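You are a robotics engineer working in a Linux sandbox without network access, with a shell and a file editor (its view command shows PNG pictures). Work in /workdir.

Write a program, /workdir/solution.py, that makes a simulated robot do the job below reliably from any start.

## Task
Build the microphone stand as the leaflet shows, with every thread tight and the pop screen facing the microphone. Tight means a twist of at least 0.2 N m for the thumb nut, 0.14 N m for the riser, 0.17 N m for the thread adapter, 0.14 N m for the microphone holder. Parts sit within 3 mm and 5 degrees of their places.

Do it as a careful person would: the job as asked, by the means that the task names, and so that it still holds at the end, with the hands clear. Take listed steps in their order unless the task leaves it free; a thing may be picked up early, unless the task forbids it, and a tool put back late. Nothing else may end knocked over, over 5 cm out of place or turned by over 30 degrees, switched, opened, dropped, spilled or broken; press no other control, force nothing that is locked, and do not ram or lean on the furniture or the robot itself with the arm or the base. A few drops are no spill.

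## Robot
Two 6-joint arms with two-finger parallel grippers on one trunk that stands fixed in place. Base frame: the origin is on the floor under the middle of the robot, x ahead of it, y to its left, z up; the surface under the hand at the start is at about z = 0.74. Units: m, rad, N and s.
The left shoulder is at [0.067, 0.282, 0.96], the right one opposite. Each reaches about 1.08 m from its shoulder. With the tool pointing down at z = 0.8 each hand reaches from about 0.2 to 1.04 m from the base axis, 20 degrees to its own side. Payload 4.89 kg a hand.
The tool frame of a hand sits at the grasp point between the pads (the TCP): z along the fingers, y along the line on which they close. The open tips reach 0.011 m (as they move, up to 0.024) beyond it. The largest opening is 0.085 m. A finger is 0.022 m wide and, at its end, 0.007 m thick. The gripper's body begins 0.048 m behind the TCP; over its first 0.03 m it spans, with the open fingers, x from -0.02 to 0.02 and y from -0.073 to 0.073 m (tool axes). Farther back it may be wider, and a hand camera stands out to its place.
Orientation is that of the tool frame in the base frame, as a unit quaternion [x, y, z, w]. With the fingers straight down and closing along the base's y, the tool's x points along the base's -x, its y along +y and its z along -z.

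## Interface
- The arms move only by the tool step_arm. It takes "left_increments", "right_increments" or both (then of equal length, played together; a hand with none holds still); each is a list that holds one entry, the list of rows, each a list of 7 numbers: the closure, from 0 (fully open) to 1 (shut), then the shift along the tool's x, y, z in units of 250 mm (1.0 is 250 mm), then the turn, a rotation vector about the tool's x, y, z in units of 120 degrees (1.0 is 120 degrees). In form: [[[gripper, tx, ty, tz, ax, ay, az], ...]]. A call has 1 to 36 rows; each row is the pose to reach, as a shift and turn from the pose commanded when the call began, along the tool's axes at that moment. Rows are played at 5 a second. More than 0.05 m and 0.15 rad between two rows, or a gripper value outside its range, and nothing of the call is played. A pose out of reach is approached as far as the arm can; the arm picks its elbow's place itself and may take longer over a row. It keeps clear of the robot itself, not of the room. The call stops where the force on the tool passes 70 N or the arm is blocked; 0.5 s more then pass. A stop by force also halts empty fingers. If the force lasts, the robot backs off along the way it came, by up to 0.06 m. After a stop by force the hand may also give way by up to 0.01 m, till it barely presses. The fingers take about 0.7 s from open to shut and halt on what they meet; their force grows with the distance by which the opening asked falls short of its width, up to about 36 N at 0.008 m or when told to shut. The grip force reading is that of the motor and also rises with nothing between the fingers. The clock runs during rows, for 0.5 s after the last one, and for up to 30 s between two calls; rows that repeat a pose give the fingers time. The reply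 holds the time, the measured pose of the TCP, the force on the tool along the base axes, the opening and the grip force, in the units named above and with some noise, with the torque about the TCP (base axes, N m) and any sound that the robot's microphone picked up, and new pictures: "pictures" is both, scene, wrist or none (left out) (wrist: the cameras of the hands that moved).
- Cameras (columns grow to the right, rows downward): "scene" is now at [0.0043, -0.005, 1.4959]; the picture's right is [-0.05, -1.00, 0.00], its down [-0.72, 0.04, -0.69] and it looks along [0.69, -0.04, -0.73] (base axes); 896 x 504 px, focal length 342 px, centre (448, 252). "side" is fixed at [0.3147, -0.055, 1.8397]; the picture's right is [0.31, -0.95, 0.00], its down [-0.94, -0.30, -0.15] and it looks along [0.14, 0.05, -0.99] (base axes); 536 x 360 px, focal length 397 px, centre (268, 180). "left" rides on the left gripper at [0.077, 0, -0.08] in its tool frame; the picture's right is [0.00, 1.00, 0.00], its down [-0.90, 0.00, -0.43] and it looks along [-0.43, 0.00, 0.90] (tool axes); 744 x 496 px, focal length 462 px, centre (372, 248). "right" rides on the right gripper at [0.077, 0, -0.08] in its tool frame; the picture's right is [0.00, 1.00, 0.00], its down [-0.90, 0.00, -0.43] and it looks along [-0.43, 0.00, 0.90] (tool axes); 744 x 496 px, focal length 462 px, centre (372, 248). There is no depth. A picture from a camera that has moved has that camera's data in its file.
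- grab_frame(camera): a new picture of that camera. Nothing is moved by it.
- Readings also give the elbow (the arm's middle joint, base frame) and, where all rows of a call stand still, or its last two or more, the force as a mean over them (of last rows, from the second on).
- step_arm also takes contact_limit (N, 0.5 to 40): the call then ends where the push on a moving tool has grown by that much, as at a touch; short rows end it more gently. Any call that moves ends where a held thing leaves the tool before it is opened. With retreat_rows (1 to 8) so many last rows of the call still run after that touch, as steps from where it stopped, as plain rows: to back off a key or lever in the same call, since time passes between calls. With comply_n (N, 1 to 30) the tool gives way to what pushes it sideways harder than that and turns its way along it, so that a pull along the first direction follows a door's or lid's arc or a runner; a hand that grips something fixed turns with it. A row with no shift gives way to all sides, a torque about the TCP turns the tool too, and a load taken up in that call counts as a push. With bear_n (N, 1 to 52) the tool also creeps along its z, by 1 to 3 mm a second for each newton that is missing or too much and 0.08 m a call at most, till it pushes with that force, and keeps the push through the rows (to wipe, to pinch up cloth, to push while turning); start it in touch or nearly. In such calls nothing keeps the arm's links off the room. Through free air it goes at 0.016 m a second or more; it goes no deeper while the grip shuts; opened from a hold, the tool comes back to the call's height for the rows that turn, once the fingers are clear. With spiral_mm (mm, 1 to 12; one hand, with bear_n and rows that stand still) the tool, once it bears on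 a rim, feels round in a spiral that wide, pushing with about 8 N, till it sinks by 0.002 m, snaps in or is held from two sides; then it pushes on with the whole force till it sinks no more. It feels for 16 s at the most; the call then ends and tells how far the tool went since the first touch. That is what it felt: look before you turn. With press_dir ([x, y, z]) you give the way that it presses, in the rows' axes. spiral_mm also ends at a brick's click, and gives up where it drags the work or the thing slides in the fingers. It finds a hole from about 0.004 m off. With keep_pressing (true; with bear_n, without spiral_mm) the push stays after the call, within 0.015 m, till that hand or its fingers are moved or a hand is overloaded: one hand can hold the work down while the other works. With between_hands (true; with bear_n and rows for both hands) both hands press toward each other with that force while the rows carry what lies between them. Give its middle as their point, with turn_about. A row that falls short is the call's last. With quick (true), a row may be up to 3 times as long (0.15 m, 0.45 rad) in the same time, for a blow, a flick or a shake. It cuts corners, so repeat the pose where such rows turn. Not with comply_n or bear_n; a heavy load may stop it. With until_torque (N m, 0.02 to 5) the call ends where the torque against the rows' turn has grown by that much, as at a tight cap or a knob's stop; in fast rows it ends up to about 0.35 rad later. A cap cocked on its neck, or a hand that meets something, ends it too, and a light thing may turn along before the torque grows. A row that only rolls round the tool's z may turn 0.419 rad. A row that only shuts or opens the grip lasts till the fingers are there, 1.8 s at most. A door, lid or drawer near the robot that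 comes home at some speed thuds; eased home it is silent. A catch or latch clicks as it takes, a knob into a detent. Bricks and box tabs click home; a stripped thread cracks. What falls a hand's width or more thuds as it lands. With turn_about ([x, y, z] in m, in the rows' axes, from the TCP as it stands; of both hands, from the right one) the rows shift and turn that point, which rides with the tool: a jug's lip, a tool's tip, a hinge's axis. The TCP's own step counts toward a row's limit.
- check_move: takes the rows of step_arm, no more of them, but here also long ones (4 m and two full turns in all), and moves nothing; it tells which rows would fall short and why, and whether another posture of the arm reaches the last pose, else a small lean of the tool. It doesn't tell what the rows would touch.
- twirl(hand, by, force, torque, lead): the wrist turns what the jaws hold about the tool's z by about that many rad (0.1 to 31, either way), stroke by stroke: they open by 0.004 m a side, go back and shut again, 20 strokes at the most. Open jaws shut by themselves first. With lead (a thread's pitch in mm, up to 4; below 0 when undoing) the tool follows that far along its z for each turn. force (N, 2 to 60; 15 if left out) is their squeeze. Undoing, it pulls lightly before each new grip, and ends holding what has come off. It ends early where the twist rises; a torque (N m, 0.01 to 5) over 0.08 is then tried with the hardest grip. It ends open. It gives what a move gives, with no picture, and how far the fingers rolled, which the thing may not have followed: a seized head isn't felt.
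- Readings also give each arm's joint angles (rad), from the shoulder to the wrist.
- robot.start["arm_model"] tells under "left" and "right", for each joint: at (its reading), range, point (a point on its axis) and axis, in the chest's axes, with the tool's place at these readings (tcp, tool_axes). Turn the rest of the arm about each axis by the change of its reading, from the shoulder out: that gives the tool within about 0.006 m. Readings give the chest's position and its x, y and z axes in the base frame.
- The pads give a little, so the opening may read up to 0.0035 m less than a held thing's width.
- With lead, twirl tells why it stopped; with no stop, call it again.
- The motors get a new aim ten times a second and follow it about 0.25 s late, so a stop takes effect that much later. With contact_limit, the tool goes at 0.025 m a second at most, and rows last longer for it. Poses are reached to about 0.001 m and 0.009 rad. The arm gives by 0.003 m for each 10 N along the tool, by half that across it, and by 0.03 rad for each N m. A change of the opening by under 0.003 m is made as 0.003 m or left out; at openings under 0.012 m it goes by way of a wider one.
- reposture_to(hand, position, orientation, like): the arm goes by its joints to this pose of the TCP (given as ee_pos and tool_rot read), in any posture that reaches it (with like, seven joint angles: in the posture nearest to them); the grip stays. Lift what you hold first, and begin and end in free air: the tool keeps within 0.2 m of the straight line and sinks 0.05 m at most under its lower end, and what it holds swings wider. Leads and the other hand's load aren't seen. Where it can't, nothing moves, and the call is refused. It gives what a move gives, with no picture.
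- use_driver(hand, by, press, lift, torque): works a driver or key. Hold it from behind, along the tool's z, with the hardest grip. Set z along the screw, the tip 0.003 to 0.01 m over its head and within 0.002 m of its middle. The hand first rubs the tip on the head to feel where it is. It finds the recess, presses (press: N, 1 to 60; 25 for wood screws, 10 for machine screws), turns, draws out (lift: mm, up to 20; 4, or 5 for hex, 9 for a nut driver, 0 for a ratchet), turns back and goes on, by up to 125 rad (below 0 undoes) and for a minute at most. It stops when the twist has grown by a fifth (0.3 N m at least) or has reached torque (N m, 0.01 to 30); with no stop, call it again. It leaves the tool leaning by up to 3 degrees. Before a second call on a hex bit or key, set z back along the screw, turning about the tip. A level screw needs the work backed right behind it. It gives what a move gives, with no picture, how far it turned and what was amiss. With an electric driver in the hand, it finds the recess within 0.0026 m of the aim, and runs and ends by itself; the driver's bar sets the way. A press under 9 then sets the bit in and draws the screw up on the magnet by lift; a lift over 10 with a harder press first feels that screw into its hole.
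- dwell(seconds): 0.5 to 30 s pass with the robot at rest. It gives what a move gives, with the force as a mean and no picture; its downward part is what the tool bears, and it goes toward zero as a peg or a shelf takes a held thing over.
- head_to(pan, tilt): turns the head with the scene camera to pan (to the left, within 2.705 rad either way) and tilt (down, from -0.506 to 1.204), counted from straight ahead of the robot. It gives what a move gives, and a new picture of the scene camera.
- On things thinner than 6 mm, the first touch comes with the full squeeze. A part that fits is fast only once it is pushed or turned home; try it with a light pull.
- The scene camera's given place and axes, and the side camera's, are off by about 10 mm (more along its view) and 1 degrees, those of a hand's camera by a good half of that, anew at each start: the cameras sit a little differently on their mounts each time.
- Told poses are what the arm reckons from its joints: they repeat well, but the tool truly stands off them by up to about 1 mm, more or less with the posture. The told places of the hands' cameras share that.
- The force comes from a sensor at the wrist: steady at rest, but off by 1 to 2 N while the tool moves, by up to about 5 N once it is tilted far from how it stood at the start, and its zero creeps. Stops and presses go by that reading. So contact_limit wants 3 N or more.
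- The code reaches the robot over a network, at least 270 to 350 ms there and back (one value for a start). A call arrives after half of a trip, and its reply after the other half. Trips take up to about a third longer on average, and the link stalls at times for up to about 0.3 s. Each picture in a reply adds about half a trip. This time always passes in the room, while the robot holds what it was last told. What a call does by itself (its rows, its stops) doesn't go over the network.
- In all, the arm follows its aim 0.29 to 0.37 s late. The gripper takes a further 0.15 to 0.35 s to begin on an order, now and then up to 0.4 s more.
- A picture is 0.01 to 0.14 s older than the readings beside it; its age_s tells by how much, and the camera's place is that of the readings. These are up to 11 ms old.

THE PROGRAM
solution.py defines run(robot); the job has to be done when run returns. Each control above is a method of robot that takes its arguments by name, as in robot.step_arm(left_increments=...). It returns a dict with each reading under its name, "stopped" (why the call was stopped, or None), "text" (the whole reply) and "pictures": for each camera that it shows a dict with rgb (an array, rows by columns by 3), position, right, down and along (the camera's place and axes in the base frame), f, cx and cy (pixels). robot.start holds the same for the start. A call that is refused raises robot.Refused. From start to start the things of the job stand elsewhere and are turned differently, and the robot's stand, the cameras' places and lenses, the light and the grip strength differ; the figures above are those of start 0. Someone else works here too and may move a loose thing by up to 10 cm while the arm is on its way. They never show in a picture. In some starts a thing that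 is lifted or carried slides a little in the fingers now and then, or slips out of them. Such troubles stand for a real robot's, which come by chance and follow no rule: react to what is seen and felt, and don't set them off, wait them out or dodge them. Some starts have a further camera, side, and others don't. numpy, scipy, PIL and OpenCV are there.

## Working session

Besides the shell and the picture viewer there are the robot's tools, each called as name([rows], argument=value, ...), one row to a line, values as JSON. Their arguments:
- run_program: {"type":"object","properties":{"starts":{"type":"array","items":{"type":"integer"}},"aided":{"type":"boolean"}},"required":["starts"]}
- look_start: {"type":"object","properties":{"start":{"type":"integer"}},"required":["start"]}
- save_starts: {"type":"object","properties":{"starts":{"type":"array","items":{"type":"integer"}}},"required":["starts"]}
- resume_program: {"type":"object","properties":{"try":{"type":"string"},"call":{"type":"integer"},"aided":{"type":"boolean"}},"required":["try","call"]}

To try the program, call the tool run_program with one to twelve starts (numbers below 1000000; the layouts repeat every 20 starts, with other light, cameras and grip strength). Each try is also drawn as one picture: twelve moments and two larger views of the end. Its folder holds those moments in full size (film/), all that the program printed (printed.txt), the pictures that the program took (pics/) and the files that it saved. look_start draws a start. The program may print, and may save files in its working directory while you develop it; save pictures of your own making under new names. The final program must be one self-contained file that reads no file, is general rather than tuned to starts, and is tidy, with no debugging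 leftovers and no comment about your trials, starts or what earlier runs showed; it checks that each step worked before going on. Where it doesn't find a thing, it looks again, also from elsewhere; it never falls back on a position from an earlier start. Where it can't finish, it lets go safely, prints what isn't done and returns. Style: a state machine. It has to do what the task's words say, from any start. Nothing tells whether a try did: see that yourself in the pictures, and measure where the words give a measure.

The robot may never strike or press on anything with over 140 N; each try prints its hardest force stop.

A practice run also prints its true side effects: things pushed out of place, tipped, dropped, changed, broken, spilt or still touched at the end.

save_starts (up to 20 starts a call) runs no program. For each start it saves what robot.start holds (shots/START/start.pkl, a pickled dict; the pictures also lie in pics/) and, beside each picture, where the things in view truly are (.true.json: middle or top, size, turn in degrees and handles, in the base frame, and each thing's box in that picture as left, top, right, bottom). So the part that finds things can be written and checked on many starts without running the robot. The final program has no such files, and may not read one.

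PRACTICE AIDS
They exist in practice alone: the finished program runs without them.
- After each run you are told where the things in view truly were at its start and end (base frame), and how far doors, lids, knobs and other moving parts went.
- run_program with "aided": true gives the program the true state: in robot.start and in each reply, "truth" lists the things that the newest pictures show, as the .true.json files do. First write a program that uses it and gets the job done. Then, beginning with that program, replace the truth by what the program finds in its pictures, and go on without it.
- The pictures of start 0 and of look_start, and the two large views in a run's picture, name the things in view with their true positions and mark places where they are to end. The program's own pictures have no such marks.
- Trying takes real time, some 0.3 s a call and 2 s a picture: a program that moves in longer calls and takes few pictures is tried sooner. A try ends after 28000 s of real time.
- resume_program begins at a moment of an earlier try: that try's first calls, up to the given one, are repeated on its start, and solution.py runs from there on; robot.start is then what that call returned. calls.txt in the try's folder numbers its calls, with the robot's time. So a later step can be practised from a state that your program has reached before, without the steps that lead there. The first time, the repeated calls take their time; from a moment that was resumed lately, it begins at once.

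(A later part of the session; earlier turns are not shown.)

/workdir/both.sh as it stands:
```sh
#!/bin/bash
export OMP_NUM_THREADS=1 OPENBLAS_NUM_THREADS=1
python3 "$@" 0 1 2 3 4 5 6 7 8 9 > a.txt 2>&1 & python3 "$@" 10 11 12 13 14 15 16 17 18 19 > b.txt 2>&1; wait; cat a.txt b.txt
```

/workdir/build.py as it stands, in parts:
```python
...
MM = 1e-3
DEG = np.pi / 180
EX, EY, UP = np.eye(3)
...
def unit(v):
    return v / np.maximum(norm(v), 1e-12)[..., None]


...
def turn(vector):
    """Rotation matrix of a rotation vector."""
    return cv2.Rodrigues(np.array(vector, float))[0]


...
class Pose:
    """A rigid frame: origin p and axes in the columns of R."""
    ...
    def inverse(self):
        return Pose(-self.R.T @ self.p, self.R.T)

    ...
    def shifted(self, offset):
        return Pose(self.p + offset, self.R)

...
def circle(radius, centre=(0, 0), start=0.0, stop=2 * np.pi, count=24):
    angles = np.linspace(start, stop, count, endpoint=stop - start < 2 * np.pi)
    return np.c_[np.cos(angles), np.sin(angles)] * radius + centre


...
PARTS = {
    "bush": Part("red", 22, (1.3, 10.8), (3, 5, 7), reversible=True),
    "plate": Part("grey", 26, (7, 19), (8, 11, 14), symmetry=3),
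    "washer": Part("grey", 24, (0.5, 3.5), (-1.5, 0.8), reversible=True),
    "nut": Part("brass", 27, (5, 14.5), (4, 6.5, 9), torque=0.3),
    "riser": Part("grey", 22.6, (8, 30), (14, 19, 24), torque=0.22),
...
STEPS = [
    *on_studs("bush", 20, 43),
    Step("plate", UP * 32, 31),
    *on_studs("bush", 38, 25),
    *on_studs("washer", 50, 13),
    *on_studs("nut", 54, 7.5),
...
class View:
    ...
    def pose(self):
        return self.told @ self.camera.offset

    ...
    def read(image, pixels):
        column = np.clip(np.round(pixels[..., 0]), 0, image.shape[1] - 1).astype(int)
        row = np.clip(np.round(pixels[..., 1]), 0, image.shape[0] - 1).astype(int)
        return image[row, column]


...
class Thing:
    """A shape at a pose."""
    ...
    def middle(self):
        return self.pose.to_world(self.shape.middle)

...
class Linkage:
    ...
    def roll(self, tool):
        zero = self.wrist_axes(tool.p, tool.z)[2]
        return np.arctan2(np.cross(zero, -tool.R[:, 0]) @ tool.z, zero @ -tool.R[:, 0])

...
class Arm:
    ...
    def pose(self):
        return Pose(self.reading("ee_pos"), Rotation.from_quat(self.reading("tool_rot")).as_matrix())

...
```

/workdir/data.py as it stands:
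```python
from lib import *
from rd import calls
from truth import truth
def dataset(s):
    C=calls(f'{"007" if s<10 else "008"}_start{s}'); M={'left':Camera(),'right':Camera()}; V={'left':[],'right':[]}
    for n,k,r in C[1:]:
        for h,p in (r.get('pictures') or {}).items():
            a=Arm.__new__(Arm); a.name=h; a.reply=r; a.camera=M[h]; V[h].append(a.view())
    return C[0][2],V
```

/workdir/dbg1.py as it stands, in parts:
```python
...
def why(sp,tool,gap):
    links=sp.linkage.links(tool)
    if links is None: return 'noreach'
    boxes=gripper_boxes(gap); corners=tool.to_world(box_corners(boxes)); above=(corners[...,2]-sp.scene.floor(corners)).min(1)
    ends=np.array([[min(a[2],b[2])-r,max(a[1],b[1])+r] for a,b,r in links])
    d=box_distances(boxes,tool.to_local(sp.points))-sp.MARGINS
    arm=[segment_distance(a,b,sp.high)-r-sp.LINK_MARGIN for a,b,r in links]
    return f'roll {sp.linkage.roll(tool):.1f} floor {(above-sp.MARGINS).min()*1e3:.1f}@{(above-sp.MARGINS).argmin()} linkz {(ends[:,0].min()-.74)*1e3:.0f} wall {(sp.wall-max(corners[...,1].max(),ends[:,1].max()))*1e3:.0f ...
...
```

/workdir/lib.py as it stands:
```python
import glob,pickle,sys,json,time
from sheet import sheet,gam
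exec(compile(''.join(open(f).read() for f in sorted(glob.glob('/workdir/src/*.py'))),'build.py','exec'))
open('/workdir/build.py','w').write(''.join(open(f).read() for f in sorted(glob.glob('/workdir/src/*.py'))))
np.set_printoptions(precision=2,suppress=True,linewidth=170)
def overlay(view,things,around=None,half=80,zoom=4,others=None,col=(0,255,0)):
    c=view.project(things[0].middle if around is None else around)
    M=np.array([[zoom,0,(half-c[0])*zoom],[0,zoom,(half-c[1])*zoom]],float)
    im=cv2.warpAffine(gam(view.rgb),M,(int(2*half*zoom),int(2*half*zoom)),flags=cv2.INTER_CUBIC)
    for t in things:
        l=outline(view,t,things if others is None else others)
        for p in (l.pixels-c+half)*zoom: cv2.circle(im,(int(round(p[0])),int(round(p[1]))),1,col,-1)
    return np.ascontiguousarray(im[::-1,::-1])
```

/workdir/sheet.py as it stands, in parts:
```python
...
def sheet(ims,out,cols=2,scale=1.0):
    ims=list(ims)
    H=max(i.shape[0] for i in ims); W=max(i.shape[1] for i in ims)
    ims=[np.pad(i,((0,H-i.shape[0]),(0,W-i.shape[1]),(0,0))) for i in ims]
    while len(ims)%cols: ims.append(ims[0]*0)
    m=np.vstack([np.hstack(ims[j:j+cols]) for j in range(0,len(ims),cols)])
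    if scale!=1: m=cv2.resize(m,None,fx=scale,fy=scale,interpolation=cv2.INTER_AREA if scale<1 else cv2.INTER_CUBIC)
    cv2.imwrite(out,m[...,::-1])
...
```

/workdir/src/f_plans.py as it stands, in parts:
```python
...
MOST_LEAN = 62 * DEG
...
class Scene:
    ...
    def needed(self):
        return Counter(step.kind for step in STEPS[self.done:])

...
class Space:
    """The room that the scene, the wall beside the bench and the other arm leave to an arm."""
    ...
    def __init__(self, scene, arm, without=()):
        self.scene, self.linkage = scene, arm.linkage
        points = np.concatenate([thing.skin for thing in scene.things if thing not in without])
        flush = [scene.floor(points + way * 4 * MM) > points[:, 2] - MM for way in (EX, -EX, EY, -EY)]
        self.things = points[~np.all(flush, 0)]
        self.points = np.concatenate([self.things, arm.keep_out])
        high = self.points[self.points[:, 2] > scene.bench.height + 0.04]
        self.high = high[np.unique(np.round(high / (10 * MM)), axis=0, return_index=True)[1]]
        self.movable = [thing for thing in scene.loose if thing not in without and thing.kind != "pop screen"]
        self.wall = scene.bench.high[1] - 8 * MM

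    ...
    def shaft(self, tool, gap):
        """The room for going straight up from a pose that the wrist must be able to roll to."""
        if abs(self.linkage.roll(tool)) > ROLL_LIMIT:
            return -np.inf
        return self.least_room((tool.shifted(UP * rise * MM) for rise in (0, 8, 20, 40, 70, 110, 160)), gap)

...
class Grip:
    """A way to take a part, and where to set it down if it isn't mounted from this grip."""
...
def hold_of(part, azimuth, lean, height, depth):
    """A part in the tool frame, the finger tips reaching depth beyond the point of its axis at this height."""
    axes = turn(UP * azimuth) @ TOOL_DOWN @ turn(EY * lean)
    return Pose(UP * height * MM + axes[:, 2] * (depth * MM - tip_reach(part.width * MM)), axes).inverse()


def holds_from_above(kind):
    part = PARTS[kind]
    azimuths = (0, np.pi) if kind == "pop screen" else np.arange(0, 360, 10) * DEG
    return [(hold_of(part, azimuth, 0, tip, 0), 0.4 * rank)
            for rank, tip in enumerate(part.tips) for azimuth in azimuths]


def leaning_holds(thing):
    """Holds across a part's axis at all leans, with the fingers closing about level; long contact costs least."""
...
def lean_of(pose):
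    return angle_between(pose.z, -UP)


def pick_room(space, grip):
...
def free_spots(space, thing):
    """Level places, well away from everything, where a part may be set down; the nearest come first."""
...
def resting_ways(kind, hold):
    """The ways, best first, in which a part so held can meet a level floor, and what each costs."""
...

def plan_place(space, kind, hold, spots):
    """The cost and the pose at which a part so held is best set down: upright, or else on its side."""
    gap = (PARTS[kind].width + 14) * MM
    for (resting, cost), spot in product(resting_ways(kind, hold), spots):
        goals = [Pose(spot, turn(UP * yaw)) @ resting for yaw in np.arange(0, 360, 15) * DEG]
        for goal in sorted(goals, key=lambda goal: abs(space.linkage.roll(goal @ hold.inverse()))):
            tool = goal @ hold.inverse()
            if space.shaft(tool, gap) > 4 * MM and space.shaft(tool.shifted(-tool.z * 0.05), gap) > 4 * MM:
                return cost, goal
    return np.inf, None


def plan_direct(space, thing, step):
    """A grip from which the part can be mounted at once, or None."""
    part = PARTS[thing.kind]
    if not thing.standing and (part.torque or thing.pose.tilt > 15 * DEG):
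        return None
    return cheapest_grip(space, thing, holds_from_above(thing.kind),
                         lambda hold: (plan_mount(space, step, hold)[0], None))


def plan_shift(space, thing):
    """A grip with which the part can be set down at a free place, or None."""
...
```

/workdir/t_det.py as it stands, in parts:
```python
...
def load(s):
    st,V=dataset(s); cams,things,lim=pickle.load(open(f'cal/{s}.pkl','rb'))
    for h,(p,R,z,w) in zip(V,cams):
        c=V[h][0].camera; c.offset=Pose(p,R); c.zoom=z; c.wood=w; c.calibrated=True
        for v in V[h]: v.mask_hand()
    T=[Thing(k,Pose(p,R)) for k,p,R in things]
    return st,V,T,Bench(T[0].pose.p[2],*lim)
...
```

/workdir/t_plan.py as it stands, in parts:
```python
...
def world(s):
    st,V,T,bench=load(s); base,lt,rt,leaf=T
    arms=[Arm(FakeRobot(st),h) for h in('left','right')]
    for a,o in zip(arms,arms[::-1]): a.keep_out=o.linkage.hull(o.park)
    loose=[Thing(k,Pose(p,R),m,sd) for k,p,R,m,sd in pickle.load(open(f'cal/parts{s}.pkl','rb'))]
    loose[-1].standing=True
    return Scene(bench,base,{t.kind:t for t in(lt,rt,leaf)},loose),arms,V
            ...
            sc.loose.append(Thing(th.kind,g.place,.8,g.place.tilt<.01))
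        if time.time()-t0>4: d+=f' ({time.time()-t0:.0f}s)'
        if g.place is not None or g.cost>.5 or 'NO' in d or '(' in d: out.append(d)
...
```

View /workdir/start0/pics/000_scene.png

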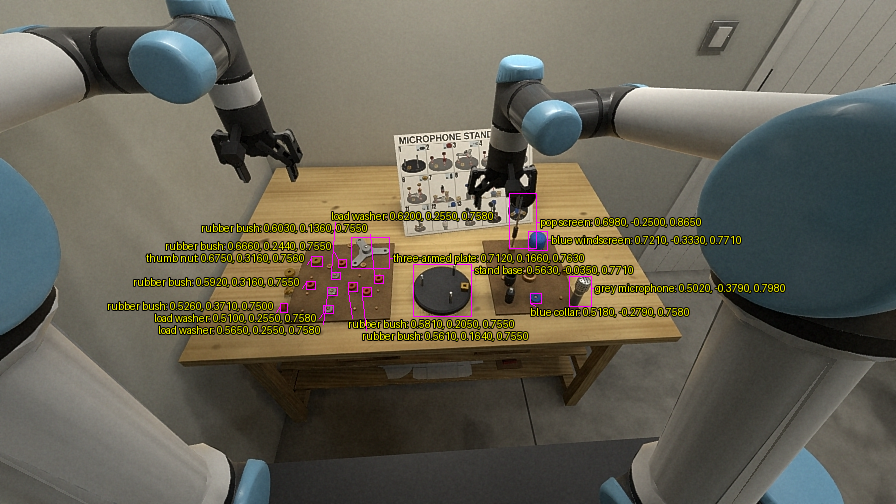

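```bash
cd /workdir && python3 - <<'E'
from t_det import *
import pickle
for s in range(20):
    cams,things,lim=pickle.load(open(f'cal/{s}.pkl','rb')); P=pickle.load(open(f'cal/parts{s}.pkl','rb'))
    st=pickle.load(open(f'shots/{s}/start.pkl','rb'))
    ys=[p[1][1] for p in P]; xs=[p[1][0] for p in P]
    print(s,lim.ravel(),'base',things[0][1][:2],'y',round(min(ys),2),round(max(ys),2),'x',round(min(xs),2),round(max(xs),2),'gap',round(lim[1,1]-max(ys),3),st['left_ee_pos'],st['right_ee_pos'],st['chest position'])
ims=[pickle.load(open(f'shots/{s}/start.pkl','rb'))['pictures']['scene']['rgb'] for s in (1,5,8,13)]
sheet(ims,'v/a.png')
E
```

```text
0 [ 0.4  -0.62  1.04  0.57] base [ 0.56 -0.04] y -0.39 0.38 x 0.5 0.72 gap 0.186 [0.6064, 0.313, 1.0872] [0.6072, -0.1644, 1.0033] [0.0001, -0.0001, 0.96]
1 [ 0.45 -0.62  1.05  0.57] base [ 0.71 -0.03] y -0.42 0.39 x 0.53 0.81 gap 0.183 [0.696, 0.3403, 0.9955] [0.6521, -0.3147, 1.0894] [-0.0, -0.0001, 0.9599]
2 [ 0.4  -0.62  1.04  0.57] base [ 0.63 -0.03] y -0.38 0.39 x 0.51 0.71 gap 0.181 [0.5655, 0.2203, 1.0658] [0.6594, -0.2674, 1.0294] [0.0, -0.0001, 0.9601]
3 [ 0.34 -0.52  1.06  0.67] base [0.59 0.06] y -0.28 0.49 x 0.43 0.65 gap 0.185 [0.5953, 0.3871, 1.0472] [0.612, -0.1258, 1.0822] [0.0001, -0.0001, 0.96]
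4 [ 0.5  -0.62  1.06  0.57] base [ 0.65 -0.02] y -0.37 0.39 x 0.6 0.81 gap 0.183 [0.6539, 0.2785, 0.9913] [0.6175, -0.3006, 1.0929] [-0.0001, 0.0002, 0.96]
5 [ 0.45 -0.57  1.07  0.62] base [ 0.57 -0.  ] y -0.38 0.44 x 0.55 0.77 gap 0.184 [0.597, 0.3397, 1.0685] [0.6718, -0.1416, 0.9858] [0.0001, -0.0, 0.96]
6 [ 0.5  -0.62  1.04  0.57] base [ 0.66 -0.03] y -0.39 0.38 x 0.59 0.8 gap 0.191 [0.6468, 0.3374, 1.046] [0.5884, -0.2865, 0.988] [0.0002, 0.0, 0.9599]
7 [ 0.3  -0.62  1.06  0.57] base [ 0.57 -0.05] y -0.38 0.38 x 0.41 0.62 gap 0.196 [0.6382, 0.3613, 1.0848] [0.6368, -0.2502, 1.0373] [0.0001, 0.0001, 0.9603]
8 [ 0.35 -0.57  1.05  0.62] base [0.5  0.01] y -0.33 0.44 x 0.46 0.71 gap 0.183 [0.5433, 0.3295, 0.9947] [0.549, -0.1166, 0.99] [0.0001, -0.0001, 0.9601]
9 [ 0.6  -0.62  1.07  0.57] base [ 0.72 -0.03] y -0.41 0.39 x 0.7 0.91 gap 0.187 [0.6269, 0.2975, 1.0252] [0.6862, -0.2844, 1.059] [0.0, 0.0, 0.9601]
10 [ 0.4  -0.62  1.06  0.57] base [ 0.56 -0.03] y -0.39 0.39 x 0.5 0.69 gap 0.184 [0.5804, 0.304, 1.0676] [0.7054, -0.3208, 1.0307] [-0.0, 0.0, 0.96]
11 [ 0.45 -0.62  1.05  0.57] base [ 0.69 -0.01] y -0.43 0.39 x 0.54 0.81 gap 0.186 [0.6423, 0.3635, 1.0203] [0.589, -0.2501, 1.09] [-0.0, -0.0, 0.9602]
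12 [ 0.35 -0.62  1.05  0.57] base [ 0.56 -0.03] y -0.38 0.39 x 0.45 0.66 gap 0.183 [0.5167, 0.217, 1.0876] [0.5341, -0.1693, 1.0478] [-0.0, -0.0001, 0.9598]
13 [ 0.45 -0.57  1.05  0.62] base [0.71 0.02] y -0.35 0.44 x 0.54 0.75 gap 0.183 [0.6898, 0.4186, 1.0492] [0.5292, -0.1859, 1.0447] [-0.0001, 0.0002, 0.9601]
14 [ 0.31 -0.62  1.08  0.57] base [ 0.52 -0.03] y -0.38 0.39 x 0.38 0.62 gap 0.184 [0.5036, 0.2464, 1.0616] [0.5232, -0.1987, 1.0394] [0.0, -0.0002, 0.9601]
15 [ 0.35 -0.52  1.04  0.67] base [0.57 0.06] y -0.3 0.48 x 0.45 0.68 gap 0.19 [0.6327, 0.4132, 1.0205] [0.6138, -0.0952, 1.0135] [0.0, 0.0, 0.9598]
16 [ 0.4  -0.52  1.06  0.67] base [0.55 0.1 ] y -0.34 0.49 x 0.51 0.71 gap 0.182 [0.4735, 0.3986, 1.0802] [0.5541, -0.084, 1.0855] [0.0, 0.0, 0.96]
17 [ 0.3  -0.62  1.03  0.57] base [ 0.43 -0.02] y -0.39 0.39 x 0.41 0.62 gap 0.18 [0.6233, 0.3103, 1.0322] [0.6547, -0.2569, 1.0324] [-0.0001, 0.0, 0.9599]
18 [ 0.35 -0.62  1.05  0.57] base [ 0.54 -0.03] y -0.42 0.36 x 0.46 0.65 gap 0.218 [0.6185, 0.1846, 0.9939] [0.5246, -0.1955, 1.0919] [-0.0001, -0.0001, 0.9601]
19 [ 0.35 -0.62  1.05  0.57] base [ 0.49 -0.03] y -0.39 0.39 x 0.45 0.64 gap 0.182 [0.5991, 0.3296, 1.0675] [0.5385, -0.1554, 1.0347] [0.0001, 0.0002, 0.9602]
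```

View /workdir/v/a.png

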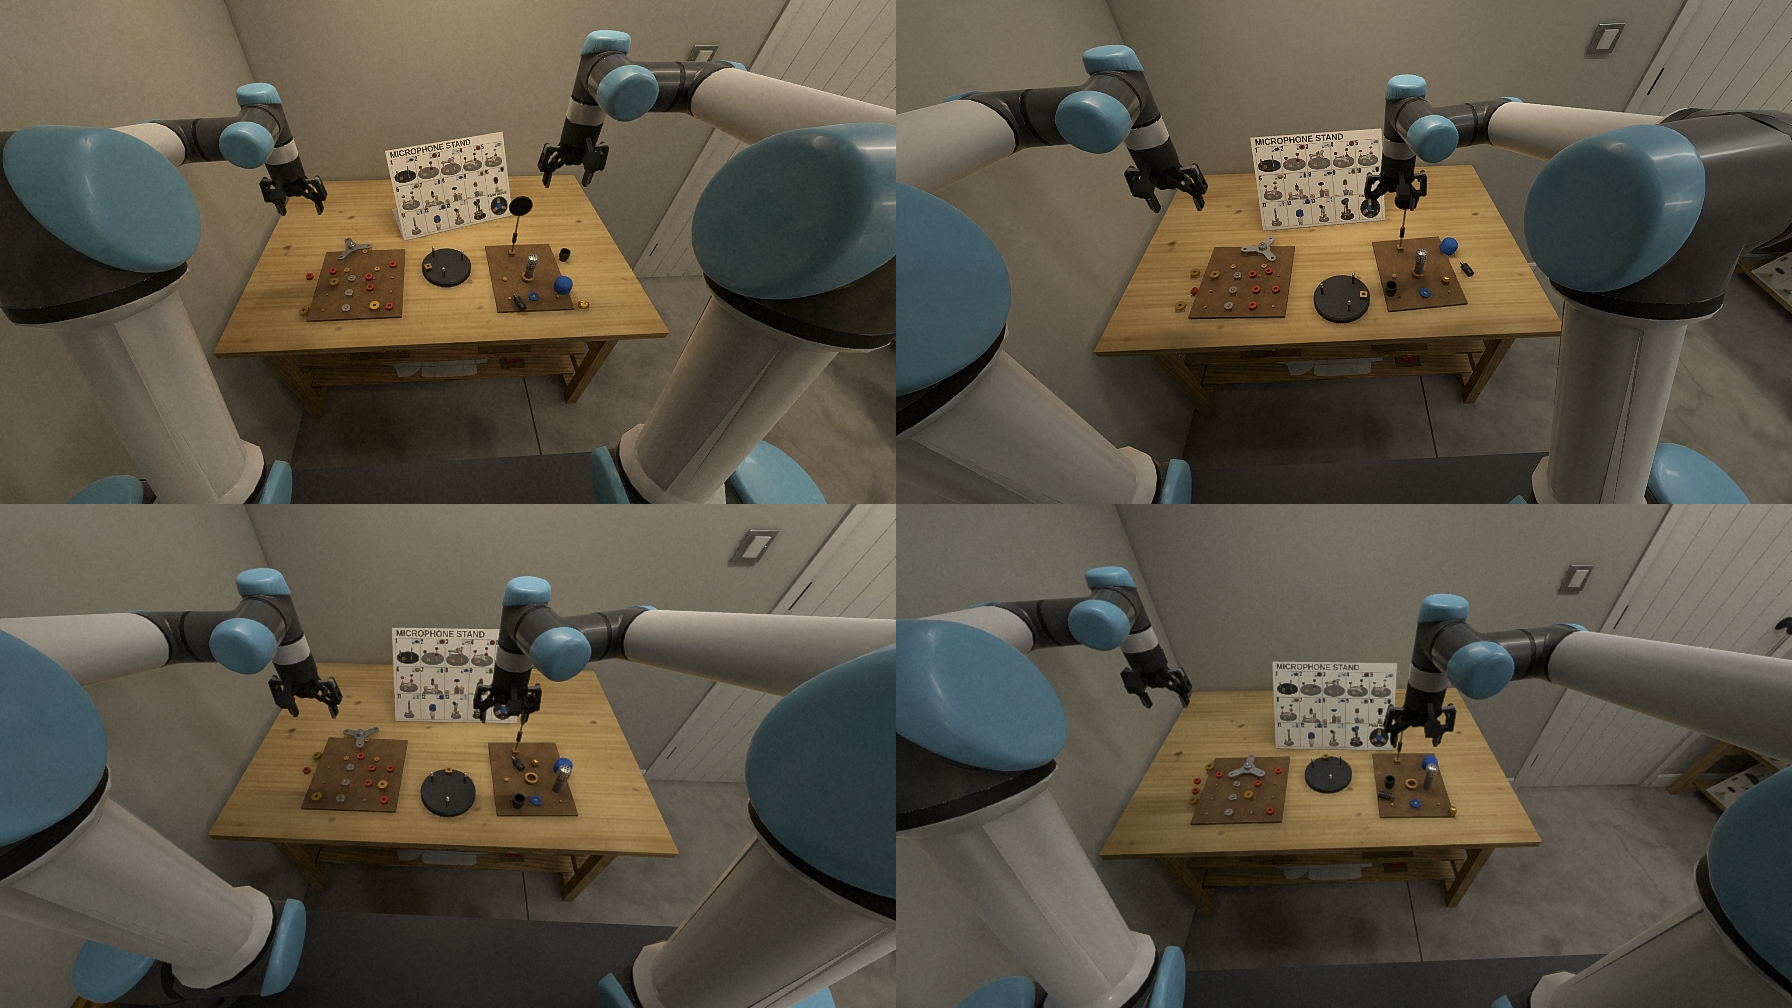

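```bash
cd /workdir && python3 - <<'E'
from t_det import *
ims=[]
for s in (1,5,8,13):
    P=pickle.load(open(f'shots/{s}/start.pkl','rb'))['pictures']['scene']; cams,things,lim=pickle.load(open(f'cal/{s}.pkl','rb'))
    A=np.array([P['right'],P['down'],P['along']]); pr=lambda X:(lambda l:l[...,:2]/l[...,2:]*P['f']+[P['cx'],P['cy']])((np.array(X)-P['position'])@A.T)
    z=4; im=cv2.resize(gam(P['rgb'],.5)[280:504,150:400],None,fx=z,fy=z,interpolation=cv2.INTER_CUBIC)
    for dy,c in((0,(0,255,0)),(.05,(255,0,0)),(.1,(0,0,255))):
        for x in np.arange(.1,.9,.03):
            p=(pr([x,lim[1,1]+dy,0])-[150,280])*z; cv2.circle(im,tuple(p.astype(int)),2,c,-1)
    for x in np.arange(.3,.9,.03):
        p=(pr([x,lim[1,1],.74])-[150,280])*z; cv2.circle(im,tuple(p.astype(int)),2,(255,0,255),-1)
    ims.append(im)
sheet(ims,'v/a.png',scale=.8)
E
```

```text
(no output)
```

View /workdir/v/a.png

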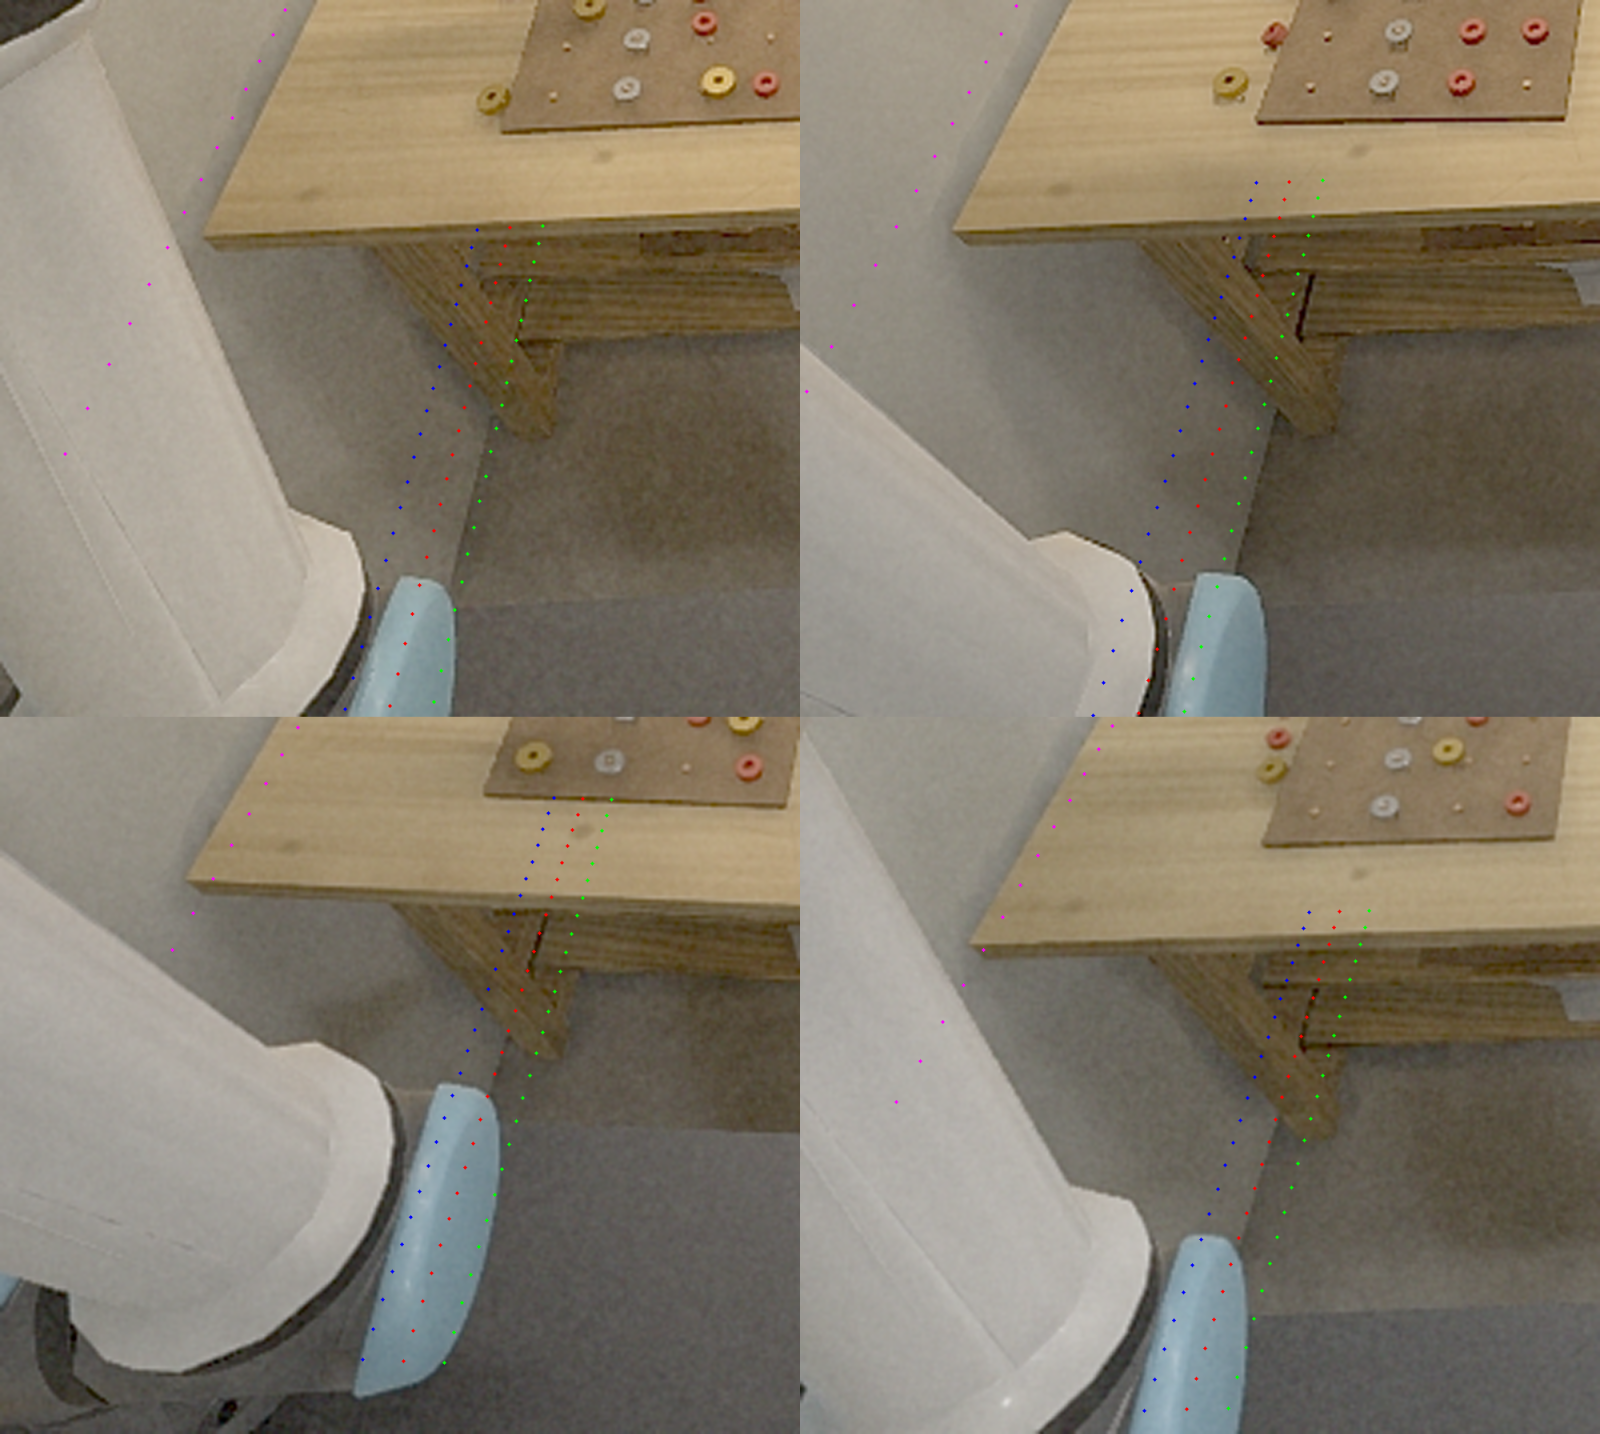

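```bash
cd /workdir && python3 - <<'E'
def sub(f,a,b,n=1):
    s=open(f).read(); assert s.count(a)>=1,(f,a); open(f,'w').write(s.replace(a,b) if n==0 else s.replace(a,b,n))
sub('src/f_plans.py','self.wall = scene.bench.high[1] - 8 * MM','self.wall = scene.bench.high[1] + 12 * MM')
sub('src/f_plans.py','''    part = PARTS[kind]
    azimuths = (0, np.pi) if kind == "pop screen" else np.arange(0, 360, 10) * DEG
    return [(hold_of(part, azimuth, 0, tip, 0), 0.4 * rank)
            for rank, tip in enumerate(part.tips) for azimuth in azimuths]
''','''    """Holds along a part's axis, or leaning a little, each with its cost."""
    part = PARTS[kind]
    azimuths = (0, np.pi) if kind == "pop screen" else np.arange(0, 360, 10) * DEG
    return [(hold_of(part, azimuth, lean, tip + 6.5 * abs(lean), 0), 0.4 * rank + 5 * abs(lean))
            for rank, tip in enumerate(part.tips) for azimuth in azimuths for lean in np.arange(-14, 15, 7) * DEG]
''')
E
cat > dbg2.py <<'E'
from dbg1 import *
s=int(sys.argv[1]); kind=sys.argv[2]
sc,arms,V=world(s); sc.done=[st.kind for st in STEPS].index(kind); sc.loose=[t for t in sc.loose if sc.needed[t.kind]]
th=[t for t in sc.loose if t.kind==kind and not t.standing][0]; arm=arms[int(th.middle[1]<0)]
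for it in range(2):
    sp=Space(sc,arm,[th]); print(th.pose.p,th.pose.z); spots=free_spots(sp,th); print(np.array(spots)[:,:2].tolist())
    seen=set()
    for h,c in leaning_holds(th):
        tool=th.pose@h.inverse(); l=lean_of(tool)
        if l<MOST_LEAN:
            w=list(resting_ways(kind,h))
            if w and w[0][1]<3 and 'floor -' not in why(sp,tool,PARTS[kind].width*MM)[:18].replace('-0.','0.'):
                key=round(l/DEG/10),round(sp.linkage.roll(tool))
                if key in seen: continue
                seen.add(key); g=Grip(th,h,(PARTS[kind].width+14)*MM,0)
                print(round(l/DEG),round(c,2),round(pick_room(sp,g)*1e3,1),why(sp,tool,.03),plan_place(sp,kind,h,spots)[0])
    g=plan_shift(sp,th); sc.loose.remove(th); th=Thing(kind,g.place); sc.loose.append(th)
E
python3 dbg2.py 1 riser
```

```text
[ 0.53 -0.24  0.76] [ 0.96  0.28 -0.01]
[[0.5529844235141173, -0.09136857457149408], [0.5129844235141172, -0.0513685745714941], [0.5529844235141173, -0.011368574571494094], [0.6129844235141173, -0.4913685745714941], [0.5129844235141172, -0.5113685745714941], [0.6529844235141172, -0.4513685745714941], [0.5129844235141172, 0.028631425428505913], [0.5729844235141173, -0.5313685745714941], [0.6729844235141172, -0.5113685745714941], [0.6329844235141172, -0.5513685745714941]]
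41 0.0 -inf roll 3.0 floor -0.0@11 linkz 120 wall 714 hand -14.9@9 arm -10@0 0.3807717747333859
31 0.0 -inf roll 3.0 floor -0.0@2 linkz 138 wall 725 hand -7.3@9 arm 21@0 0.5483113556160756
[ 0.55 -0.09  0.75] [0.93 0.35 0.  ]
[[0.5572941684600103, -0.08214706164434257], [0.5372941684600103, -0.022147061644342575], [0.5572941684600103, 0.03785293835565742], [0.6372941684600104, -0.4821470616443426], [0.8772941684600104, -0.3421470616443426], [0.5772941684600104, -0.5221470616443425], [0.5172941684600103, -0.5221470616443425], [0.6772941684600103, -0.5221470616443425], [0.8972941684600104, -0.40214706164434255], [0.8172941684600104, -0.4821470616443426]]
30 0.0 -inf roll 3.1 floor 0.4@2 linkz 131 wall 567 hand -17.6@11 arm 31@2 0.5483113556160756
```

```bash
cd /workdir && python3 - <<'E'
s=open('src/f_plans.py').read()
i=s.index('def plan_place'); j=s.index('def plan_direct')
s=s[:i]+'''def room_to_stand_up(space, lying):
    """Whether the hand can come at a lying part from over its top end."""
    pointing, across = -unit(UP + lying.z), unit(np.cross(UP, lying.z))
    tools = [Pose(lying.p + UP * 0.03, np.c_[np.cross(y, pointing), y, pointing]) for y in (across, -across)]
    return any(abs(space.linkage.roll(tool)) < 2.2
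               and min(space.shaft(tool.shifted(-pointing * back), 0.04) for back in (0, 0.07)) > 8 * MM for tool in tools)


def plan_place(space, kind, hold, spots):
    """The cost and the pose at which a part so held is best set down: upright, or else on its side."""
    gap = (PARTS[kind].width + 14) * MM
    for (resting, cost), spot in product(resting_ways(kind, hold), spots):
        goals = [Pose(spot, turn(UP * yaw)) @ resting for yaw in np.arange(0, 360, 15) * DEG]
        for goal in sorted(goals, key=lambda goal: abs(space.linkage.roll(goal @ hold.inverse()))):
            tool = goal @ hold.inverse()
            if (all(space.shaft(tool.shifted(-tool.z * back), gap) > 4 * MM for back in (0, 0.05))
                    and (abs(goal.z[2]) > 0.5 or room_to_stand_up(space, goal))):
                return cost, goal
    return np.inf, None


'''+s[j:]
open('src/f_plans.py','w').write(s)
E
sed -i 's/time.time()-t0>4/time.time()-t0>8/' t_plan.py
timeout 570 ./both.sh t_plan.py | grep -v park; cat a.txt b.txt | wc
```

```text
    31s [SHIFT 89->90 lean 1/0 by 194 l:bus c4.9 r3 t14 h87] | [SHIFT 90->180 lean 30/60 by 83 l:bus c1.4 r3 t2 h82] | [SHIFT 180->180 lean 0/0 by 0 l:bus c0.5 r4 t11 h81] | [SHIFT 180->180 lean 0/0 by 0 l:bus c0.5 r12 t11 h81] | [SHIFT 180->180 lean 0/0 by 0 l:bus c0.5 r12 t11 h81] | [SHIFT 180->180 lean 0/0 by 0 l:bus c0.5 r12 t11 h81] | [SHIFT 180->180 lean 0/0 by 0 l:bus c0.5 r12 t11 h81] | [SHIFT 180->180 lean 0/0 by 0 l:bus c0.5 r12 t11 h81] | [SHIFT 180->180 lean 0/0 by 0 l:bus c0.5 r12 t11 h81] | [SHIFT 180->180 lean 0/0 by 0 l:bus c0.5 r12 t11 h81] | [SHIFT 180->180 lean 0/0 by 0 l:bus c0.5 r12 t11 h81] | [SHIFT 180->180 lean 0/0 by 0 l:bus c0.5 r12 t11 h81] | [SHIFT 180->180 lean 0/0 by 0 l:bus c0.5 r12 t11 h81] | [SHIFT 180->180 lean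 0/0 by 0 l:bus c0.5 r12 t11 h81] | [SHIFT 180->180 lean 0/0 by 0 l:bus c0.5 r12 t11 h81] | [SHIFT 180->180 lean 0/0 by 0 l:bus c0.5 r12 t11 h81] | [SHIFT 180->180 lean 0/0 by 0 l:bus c0.5 r12 t11 h81] | [SHIFT 180->180 lean 0/0 by 0 l:bus c0.5 r12 t11 h81] | [SHIFT 180->180 lean 0/0 by 0 l:bus c0.5 r12 t11 h81] | [SHIFT 180->180 lean 0/0 by 0 l:bus c0.5 r12 t11 h81] | [SHIFT 180->180 lean 0/0 by 0 l:bus c0.5 r12 t11 h81]
    101s l:bus c0.8 r4 t4 h83 (14s) | l:bus c0.9 r2 t5 h110 (20s) | l:bus c0.9 r2 t5 h85 (12s) | l:bus c0.8 r2 t5 h85 | l:bus c1.0 r2 t5 h110 | l:bus c1.0 r2 t5 h85 | l:was c0.5 r3 t-2 h79 | l:was c0.5 r2 t-2 h79 | l:nut c0.6 r4 t6 h111 | [SHIFT 11->0 lean 19/30 by 320 l:nut c1.3 r2 t7 h85] | [SHIFT 91->90 lean 1/0 by 150 r:ris c4.1 r4 t22 h155] | [SHIFT 90->90 lean 0/0 by 21 r:ris c4.0 r12 t22 h150] | [SHIFT 90->90 lean 0/0 by 7 r:ris c4.0 r12 t22 h82] | [SHIFT 90->90 lean 0/0 by 7 r:ris c4.0 r12 t22 h82] | [SHIFT 90->90 lean 0/0 by 7 r:ris c4.0 r12 t22 h82] | [SHIFT 90->0 lean 50/40 by 36 r:ris c0.6 r12 t13 h87] | [SHIFT 90->0 lean 40/50 by 53 r:ada c1.1 r12 t9 h150]
    31s [SHIFT 38->0 lean 22/60 by 208 l:bus c2.2 r1 t9 h87] | l:was c0.5 r3 t-2 h86 | l:nut c0.9 r6 t5 h84 | l:nut c0.7 r4 t5 h84 | [SHIFT 89->90 lean 1/0 by 80 l:nut c4.5 r6 t14 h84] | [SHIFT 90->0 lean 40/50 by 16 l:nut c1.1 r10 t9 h81] | [SHIFT 90->0 lean 40/50 by 161 r:ris c0.7 r10 t8 h150] | r:ada c0.7 r7 t5 h302 | [SHIFT 0->0 lean 40/40 by 206 r:hol c0.6 r4 t21 h313]
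    34s l:was c0.5 r2 t-2 h85 | [SHIFT 50->0 lean 9/50 by 66 l:nut c1.3 r4 t10 h85] | [SHIFT 90->90 lean 10/10 by 165 r:ris c4.3 r4 t11 h154] | [SHIFT 90->0 lean 30/60 by 24 l:ris c0.7 r8 t13 h88]
    27s l:bus c0.8 r7 t4 h104 | l:was c0.5 r2 t-2 h101 | l:nut c0.8 r7 t5 h130 | r:ada c0.9 r3 t5 h277
    33s [SHIFT 33->0 lean 17/50 by 133 l:bus c2.0 r1 t8 h88] | l:was c0.5 r3 t-2 h148 | [SHIFT 90->90 lean 0/0 by 58 r:ris c4.0 r8 t22 h156] | [SHIFT 90->90 lean 0/0 by 26 r:ris c4.0 r12 t22 h95] | [SHIFT 90->90 lean 0/0 by 26 r:ris c4.0 r12 t22 h95] | [SHIFT 90->0 lean 30/60 by 28 r:ris c0.8 r12 t13 h95] | [SHIFT 25->0 lean 15/10 by 89 r:win c0.1 r11 t13 h98]
    34s l:was c0.6 r3 t-2 h105 | l:nut c0.8 r8 t5 h84 | [SHIFT 90->90 lean 10/10 by 244 r:ris c5.1 r3 t32 h180] | [SHIFT 90->0 lean 50/40 by 28 r:ris c0.6 r12 t13 h155] | r:pop c0.4 r12 t210 NOROUTE
    33s l:was c0.5 r3 t-2 h85 | l:nut c2.5 r1 t6 h109 | [SHIFT 13->0 lean 27/40 by 120 l:nut c1.4 r2 t8 h85] | [SHIFT 90->0 lean 30/60 by 98 r:ris c0.7 r7 t14 h152] | r:ada c1.2 r3 t8 h305 | r:hol c2.9 r1 t28 h199 | r:mic c0.7 r4 t67 h233
    27s l:was c0.5 r3 t-2 h111 | [SHIFT 13->0 lean 27/40 by 71 l:nut c1.2 r2 t8 h86] | [SHIFT 90->90 lean 20/20 by 232 r:ris c4.6 r2 t24 h152] | [SHIFT 90->0 lean 50/40 by 28 r:ris c0.6 r12 t13 h156] | r:ada c2.2 r1 t6 h203
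    20s l:bus c0.7 r5 t4 h104 | l:was c0.5 r3 t-2 h100 | l:nut c0.8 r5 t5 h83 | [SHIFT 45->0 lean 5/50 by 169 l:nut c1.3 r2 t10 h85] | r:win c0.1 r4 t12 NOROUTE | pop screen NO PLAN
    27s l:bus c0.7 r3 t5 h116 | l:was c0.5 r2 t-2 h86 | l:nut c0.7 r5 t5 h115 | [SHIFT 11->0 lean 29/40 by 152 l:nut c1.7 r1 t8 h85] | [SHIFT 90->0 lean 30/60 by 214 r:ris c0.7 r7 t13 h300] | r:ada c0.6 r2 t4 h152
    44s l:bus c0.7 r5 t4 h83 | l:bus c1.2 r1 t3 h82 | l:was c0.5 r3 t-2 h104 | l:nut c0.8 r5 t5 h84 | [SHIFT 47->0 lean 9/50 by 120 l:nut c1.2 r4 t10 h85] | [SHIFT 85->0 lean 45/40 by 55 r:ris c0.6 r6 t8 h93] | r:mic c1.5 r3 t68 h357 | [SHIFT 24->0 lean 14/10 by 89 r:win c0.1 r12 t13 h97]
    66s l:bus c0.6 r4 t5 h84 | l:bus c1.3 r3 t6 h91 | l:bus c0.8 r9 t4 h89 | l:was c0.6 r2 t-2 h85 | [SHIFT 0->0 lean 30/30 by 165 r:ada c2.7 r-0 t12 h156] (18s) | [SHIFT 0->0 lean 0/0 by 161 r:mic c0.0 r12 t66 h158] (10s) | [SHIFT 90->0 lean 40/50 by 189 r:ris c0.7 r8 t14 h297]
    65s l:bus c1.8 r0 t5 h91 | l:was c0.6 r2 t-2 h86 | [SHIFT 11->0 lean 19/30 by 108 l:nut c0.9 r3 t7 h86] | [SHIFT 90->90 lean 20/20 by 118 r:ris c6.2 r1 t6 h154] (10s) | [SHIFT 90->0 lean 40/50 by 26 r:ris c0.6 r12 t8 h88] | [SHIFT 0->0 lean 0/0 by 291 r:pop c0.0 r12 t210 h290] | [SHIFT 0->0 lean 0/0 by 0 r:pop c0.0 r12 t210 h290] | [SHIFT 0->0 lean 0/0 by 0 r:pop c0.0 r12 t210 h290] | [SHIFT 0->0 lean 0/0 by 0 r:pop c0.0 r12 t210 h290] | [SHIFT 0->0 lean 0/0 by 0 r:pop c0.0 r12 t210 h290]
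    32s l:bus c0.7 r12 t4 h83 | l:was c0.6 r2 t-2 h85 | l:was c0.7 r2 t-2 h80 | [SHIFT 49->0 lean 1/50 by 81 l:nut c1.2 r3 t10 h86] | [SHIFT 89->90 lean 1/0 by 93 r:ris c4.0 r5 t22 h155] | [SHIFT 90->90 lean 0/0 by 16 r:ris c4.0 r12 t22 h88] | [SHIFT 90->90 lean 0/0 by 16 r:ris c4.0 r12 t22 h82] | [SHIFT 90->0 lean 50/40 by 66 r:ris c0.7 r4 t13 h87] | r:ada c0.7 r4 t5 h152
    44s l:bus c0.7 r4 t5 h115 | l:was c0.5 r3 t-2 h85 | [SHIFT 90->90 lean 10/10 by 210 r:ris c5.1 r1 t10 h154] | [SHIFT 90->0 lean 50/40 by 28 l:ris c0.7 r10 t13 h93] | r:mic c1.4 r4 t68 h356 | [SHIFT 20->0 lean 10/10 by 88 r:win c0.1 r9 t13 h96] | r:pop c0.4 r12 t210 NOROUTE
    40s l:bus c0.3 r6 t3 h82 (9s) | l:was c0.5 r3 t-2 h79 | l:nut c1.0 r1 t4 h108 | [SHIFT 91->0 lean 31/60 by 43 r:ris c0.7 r12 t13 h150] | r:mic c0.6 r11 t67 h233 | [SHIFT 29->0 lean 19/10 by 91 r:win c0.1 r10 t13 h97]
    19s l:was c0.5 r3 t-2 h85 | r:ada c0.5 r4 t7 h255 | r:hol c0.6 r7 t16 h187
    29s l:was c0.5 r3 t-2 h104 | [SHIFT 90->90 lean 10/10 by 275 r:ris c5.6 r1 t34 h154] | [SHIFT 90->0 lean 50/40 by 20 l:ris c0.7 r5 t13 h87]
    42s l:bus c0.7 r4 t5 h115 | l:bus c0.7 r6 t4 h83 | l:was c0.6 r2 t-2 h110 | [SHIFT 0->0 lean 0/0 by 127 r:mic c0.0 r12 t66 h158] | [SHIFT 0->0 lean 0/0 by 140 r:win c0.0 r8 t12 h147] (10s) | [SHIFT 91->0 lean 41/50 by 137 r:ris c2.6 r0 t25 h276]
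     40    1539    7002
```

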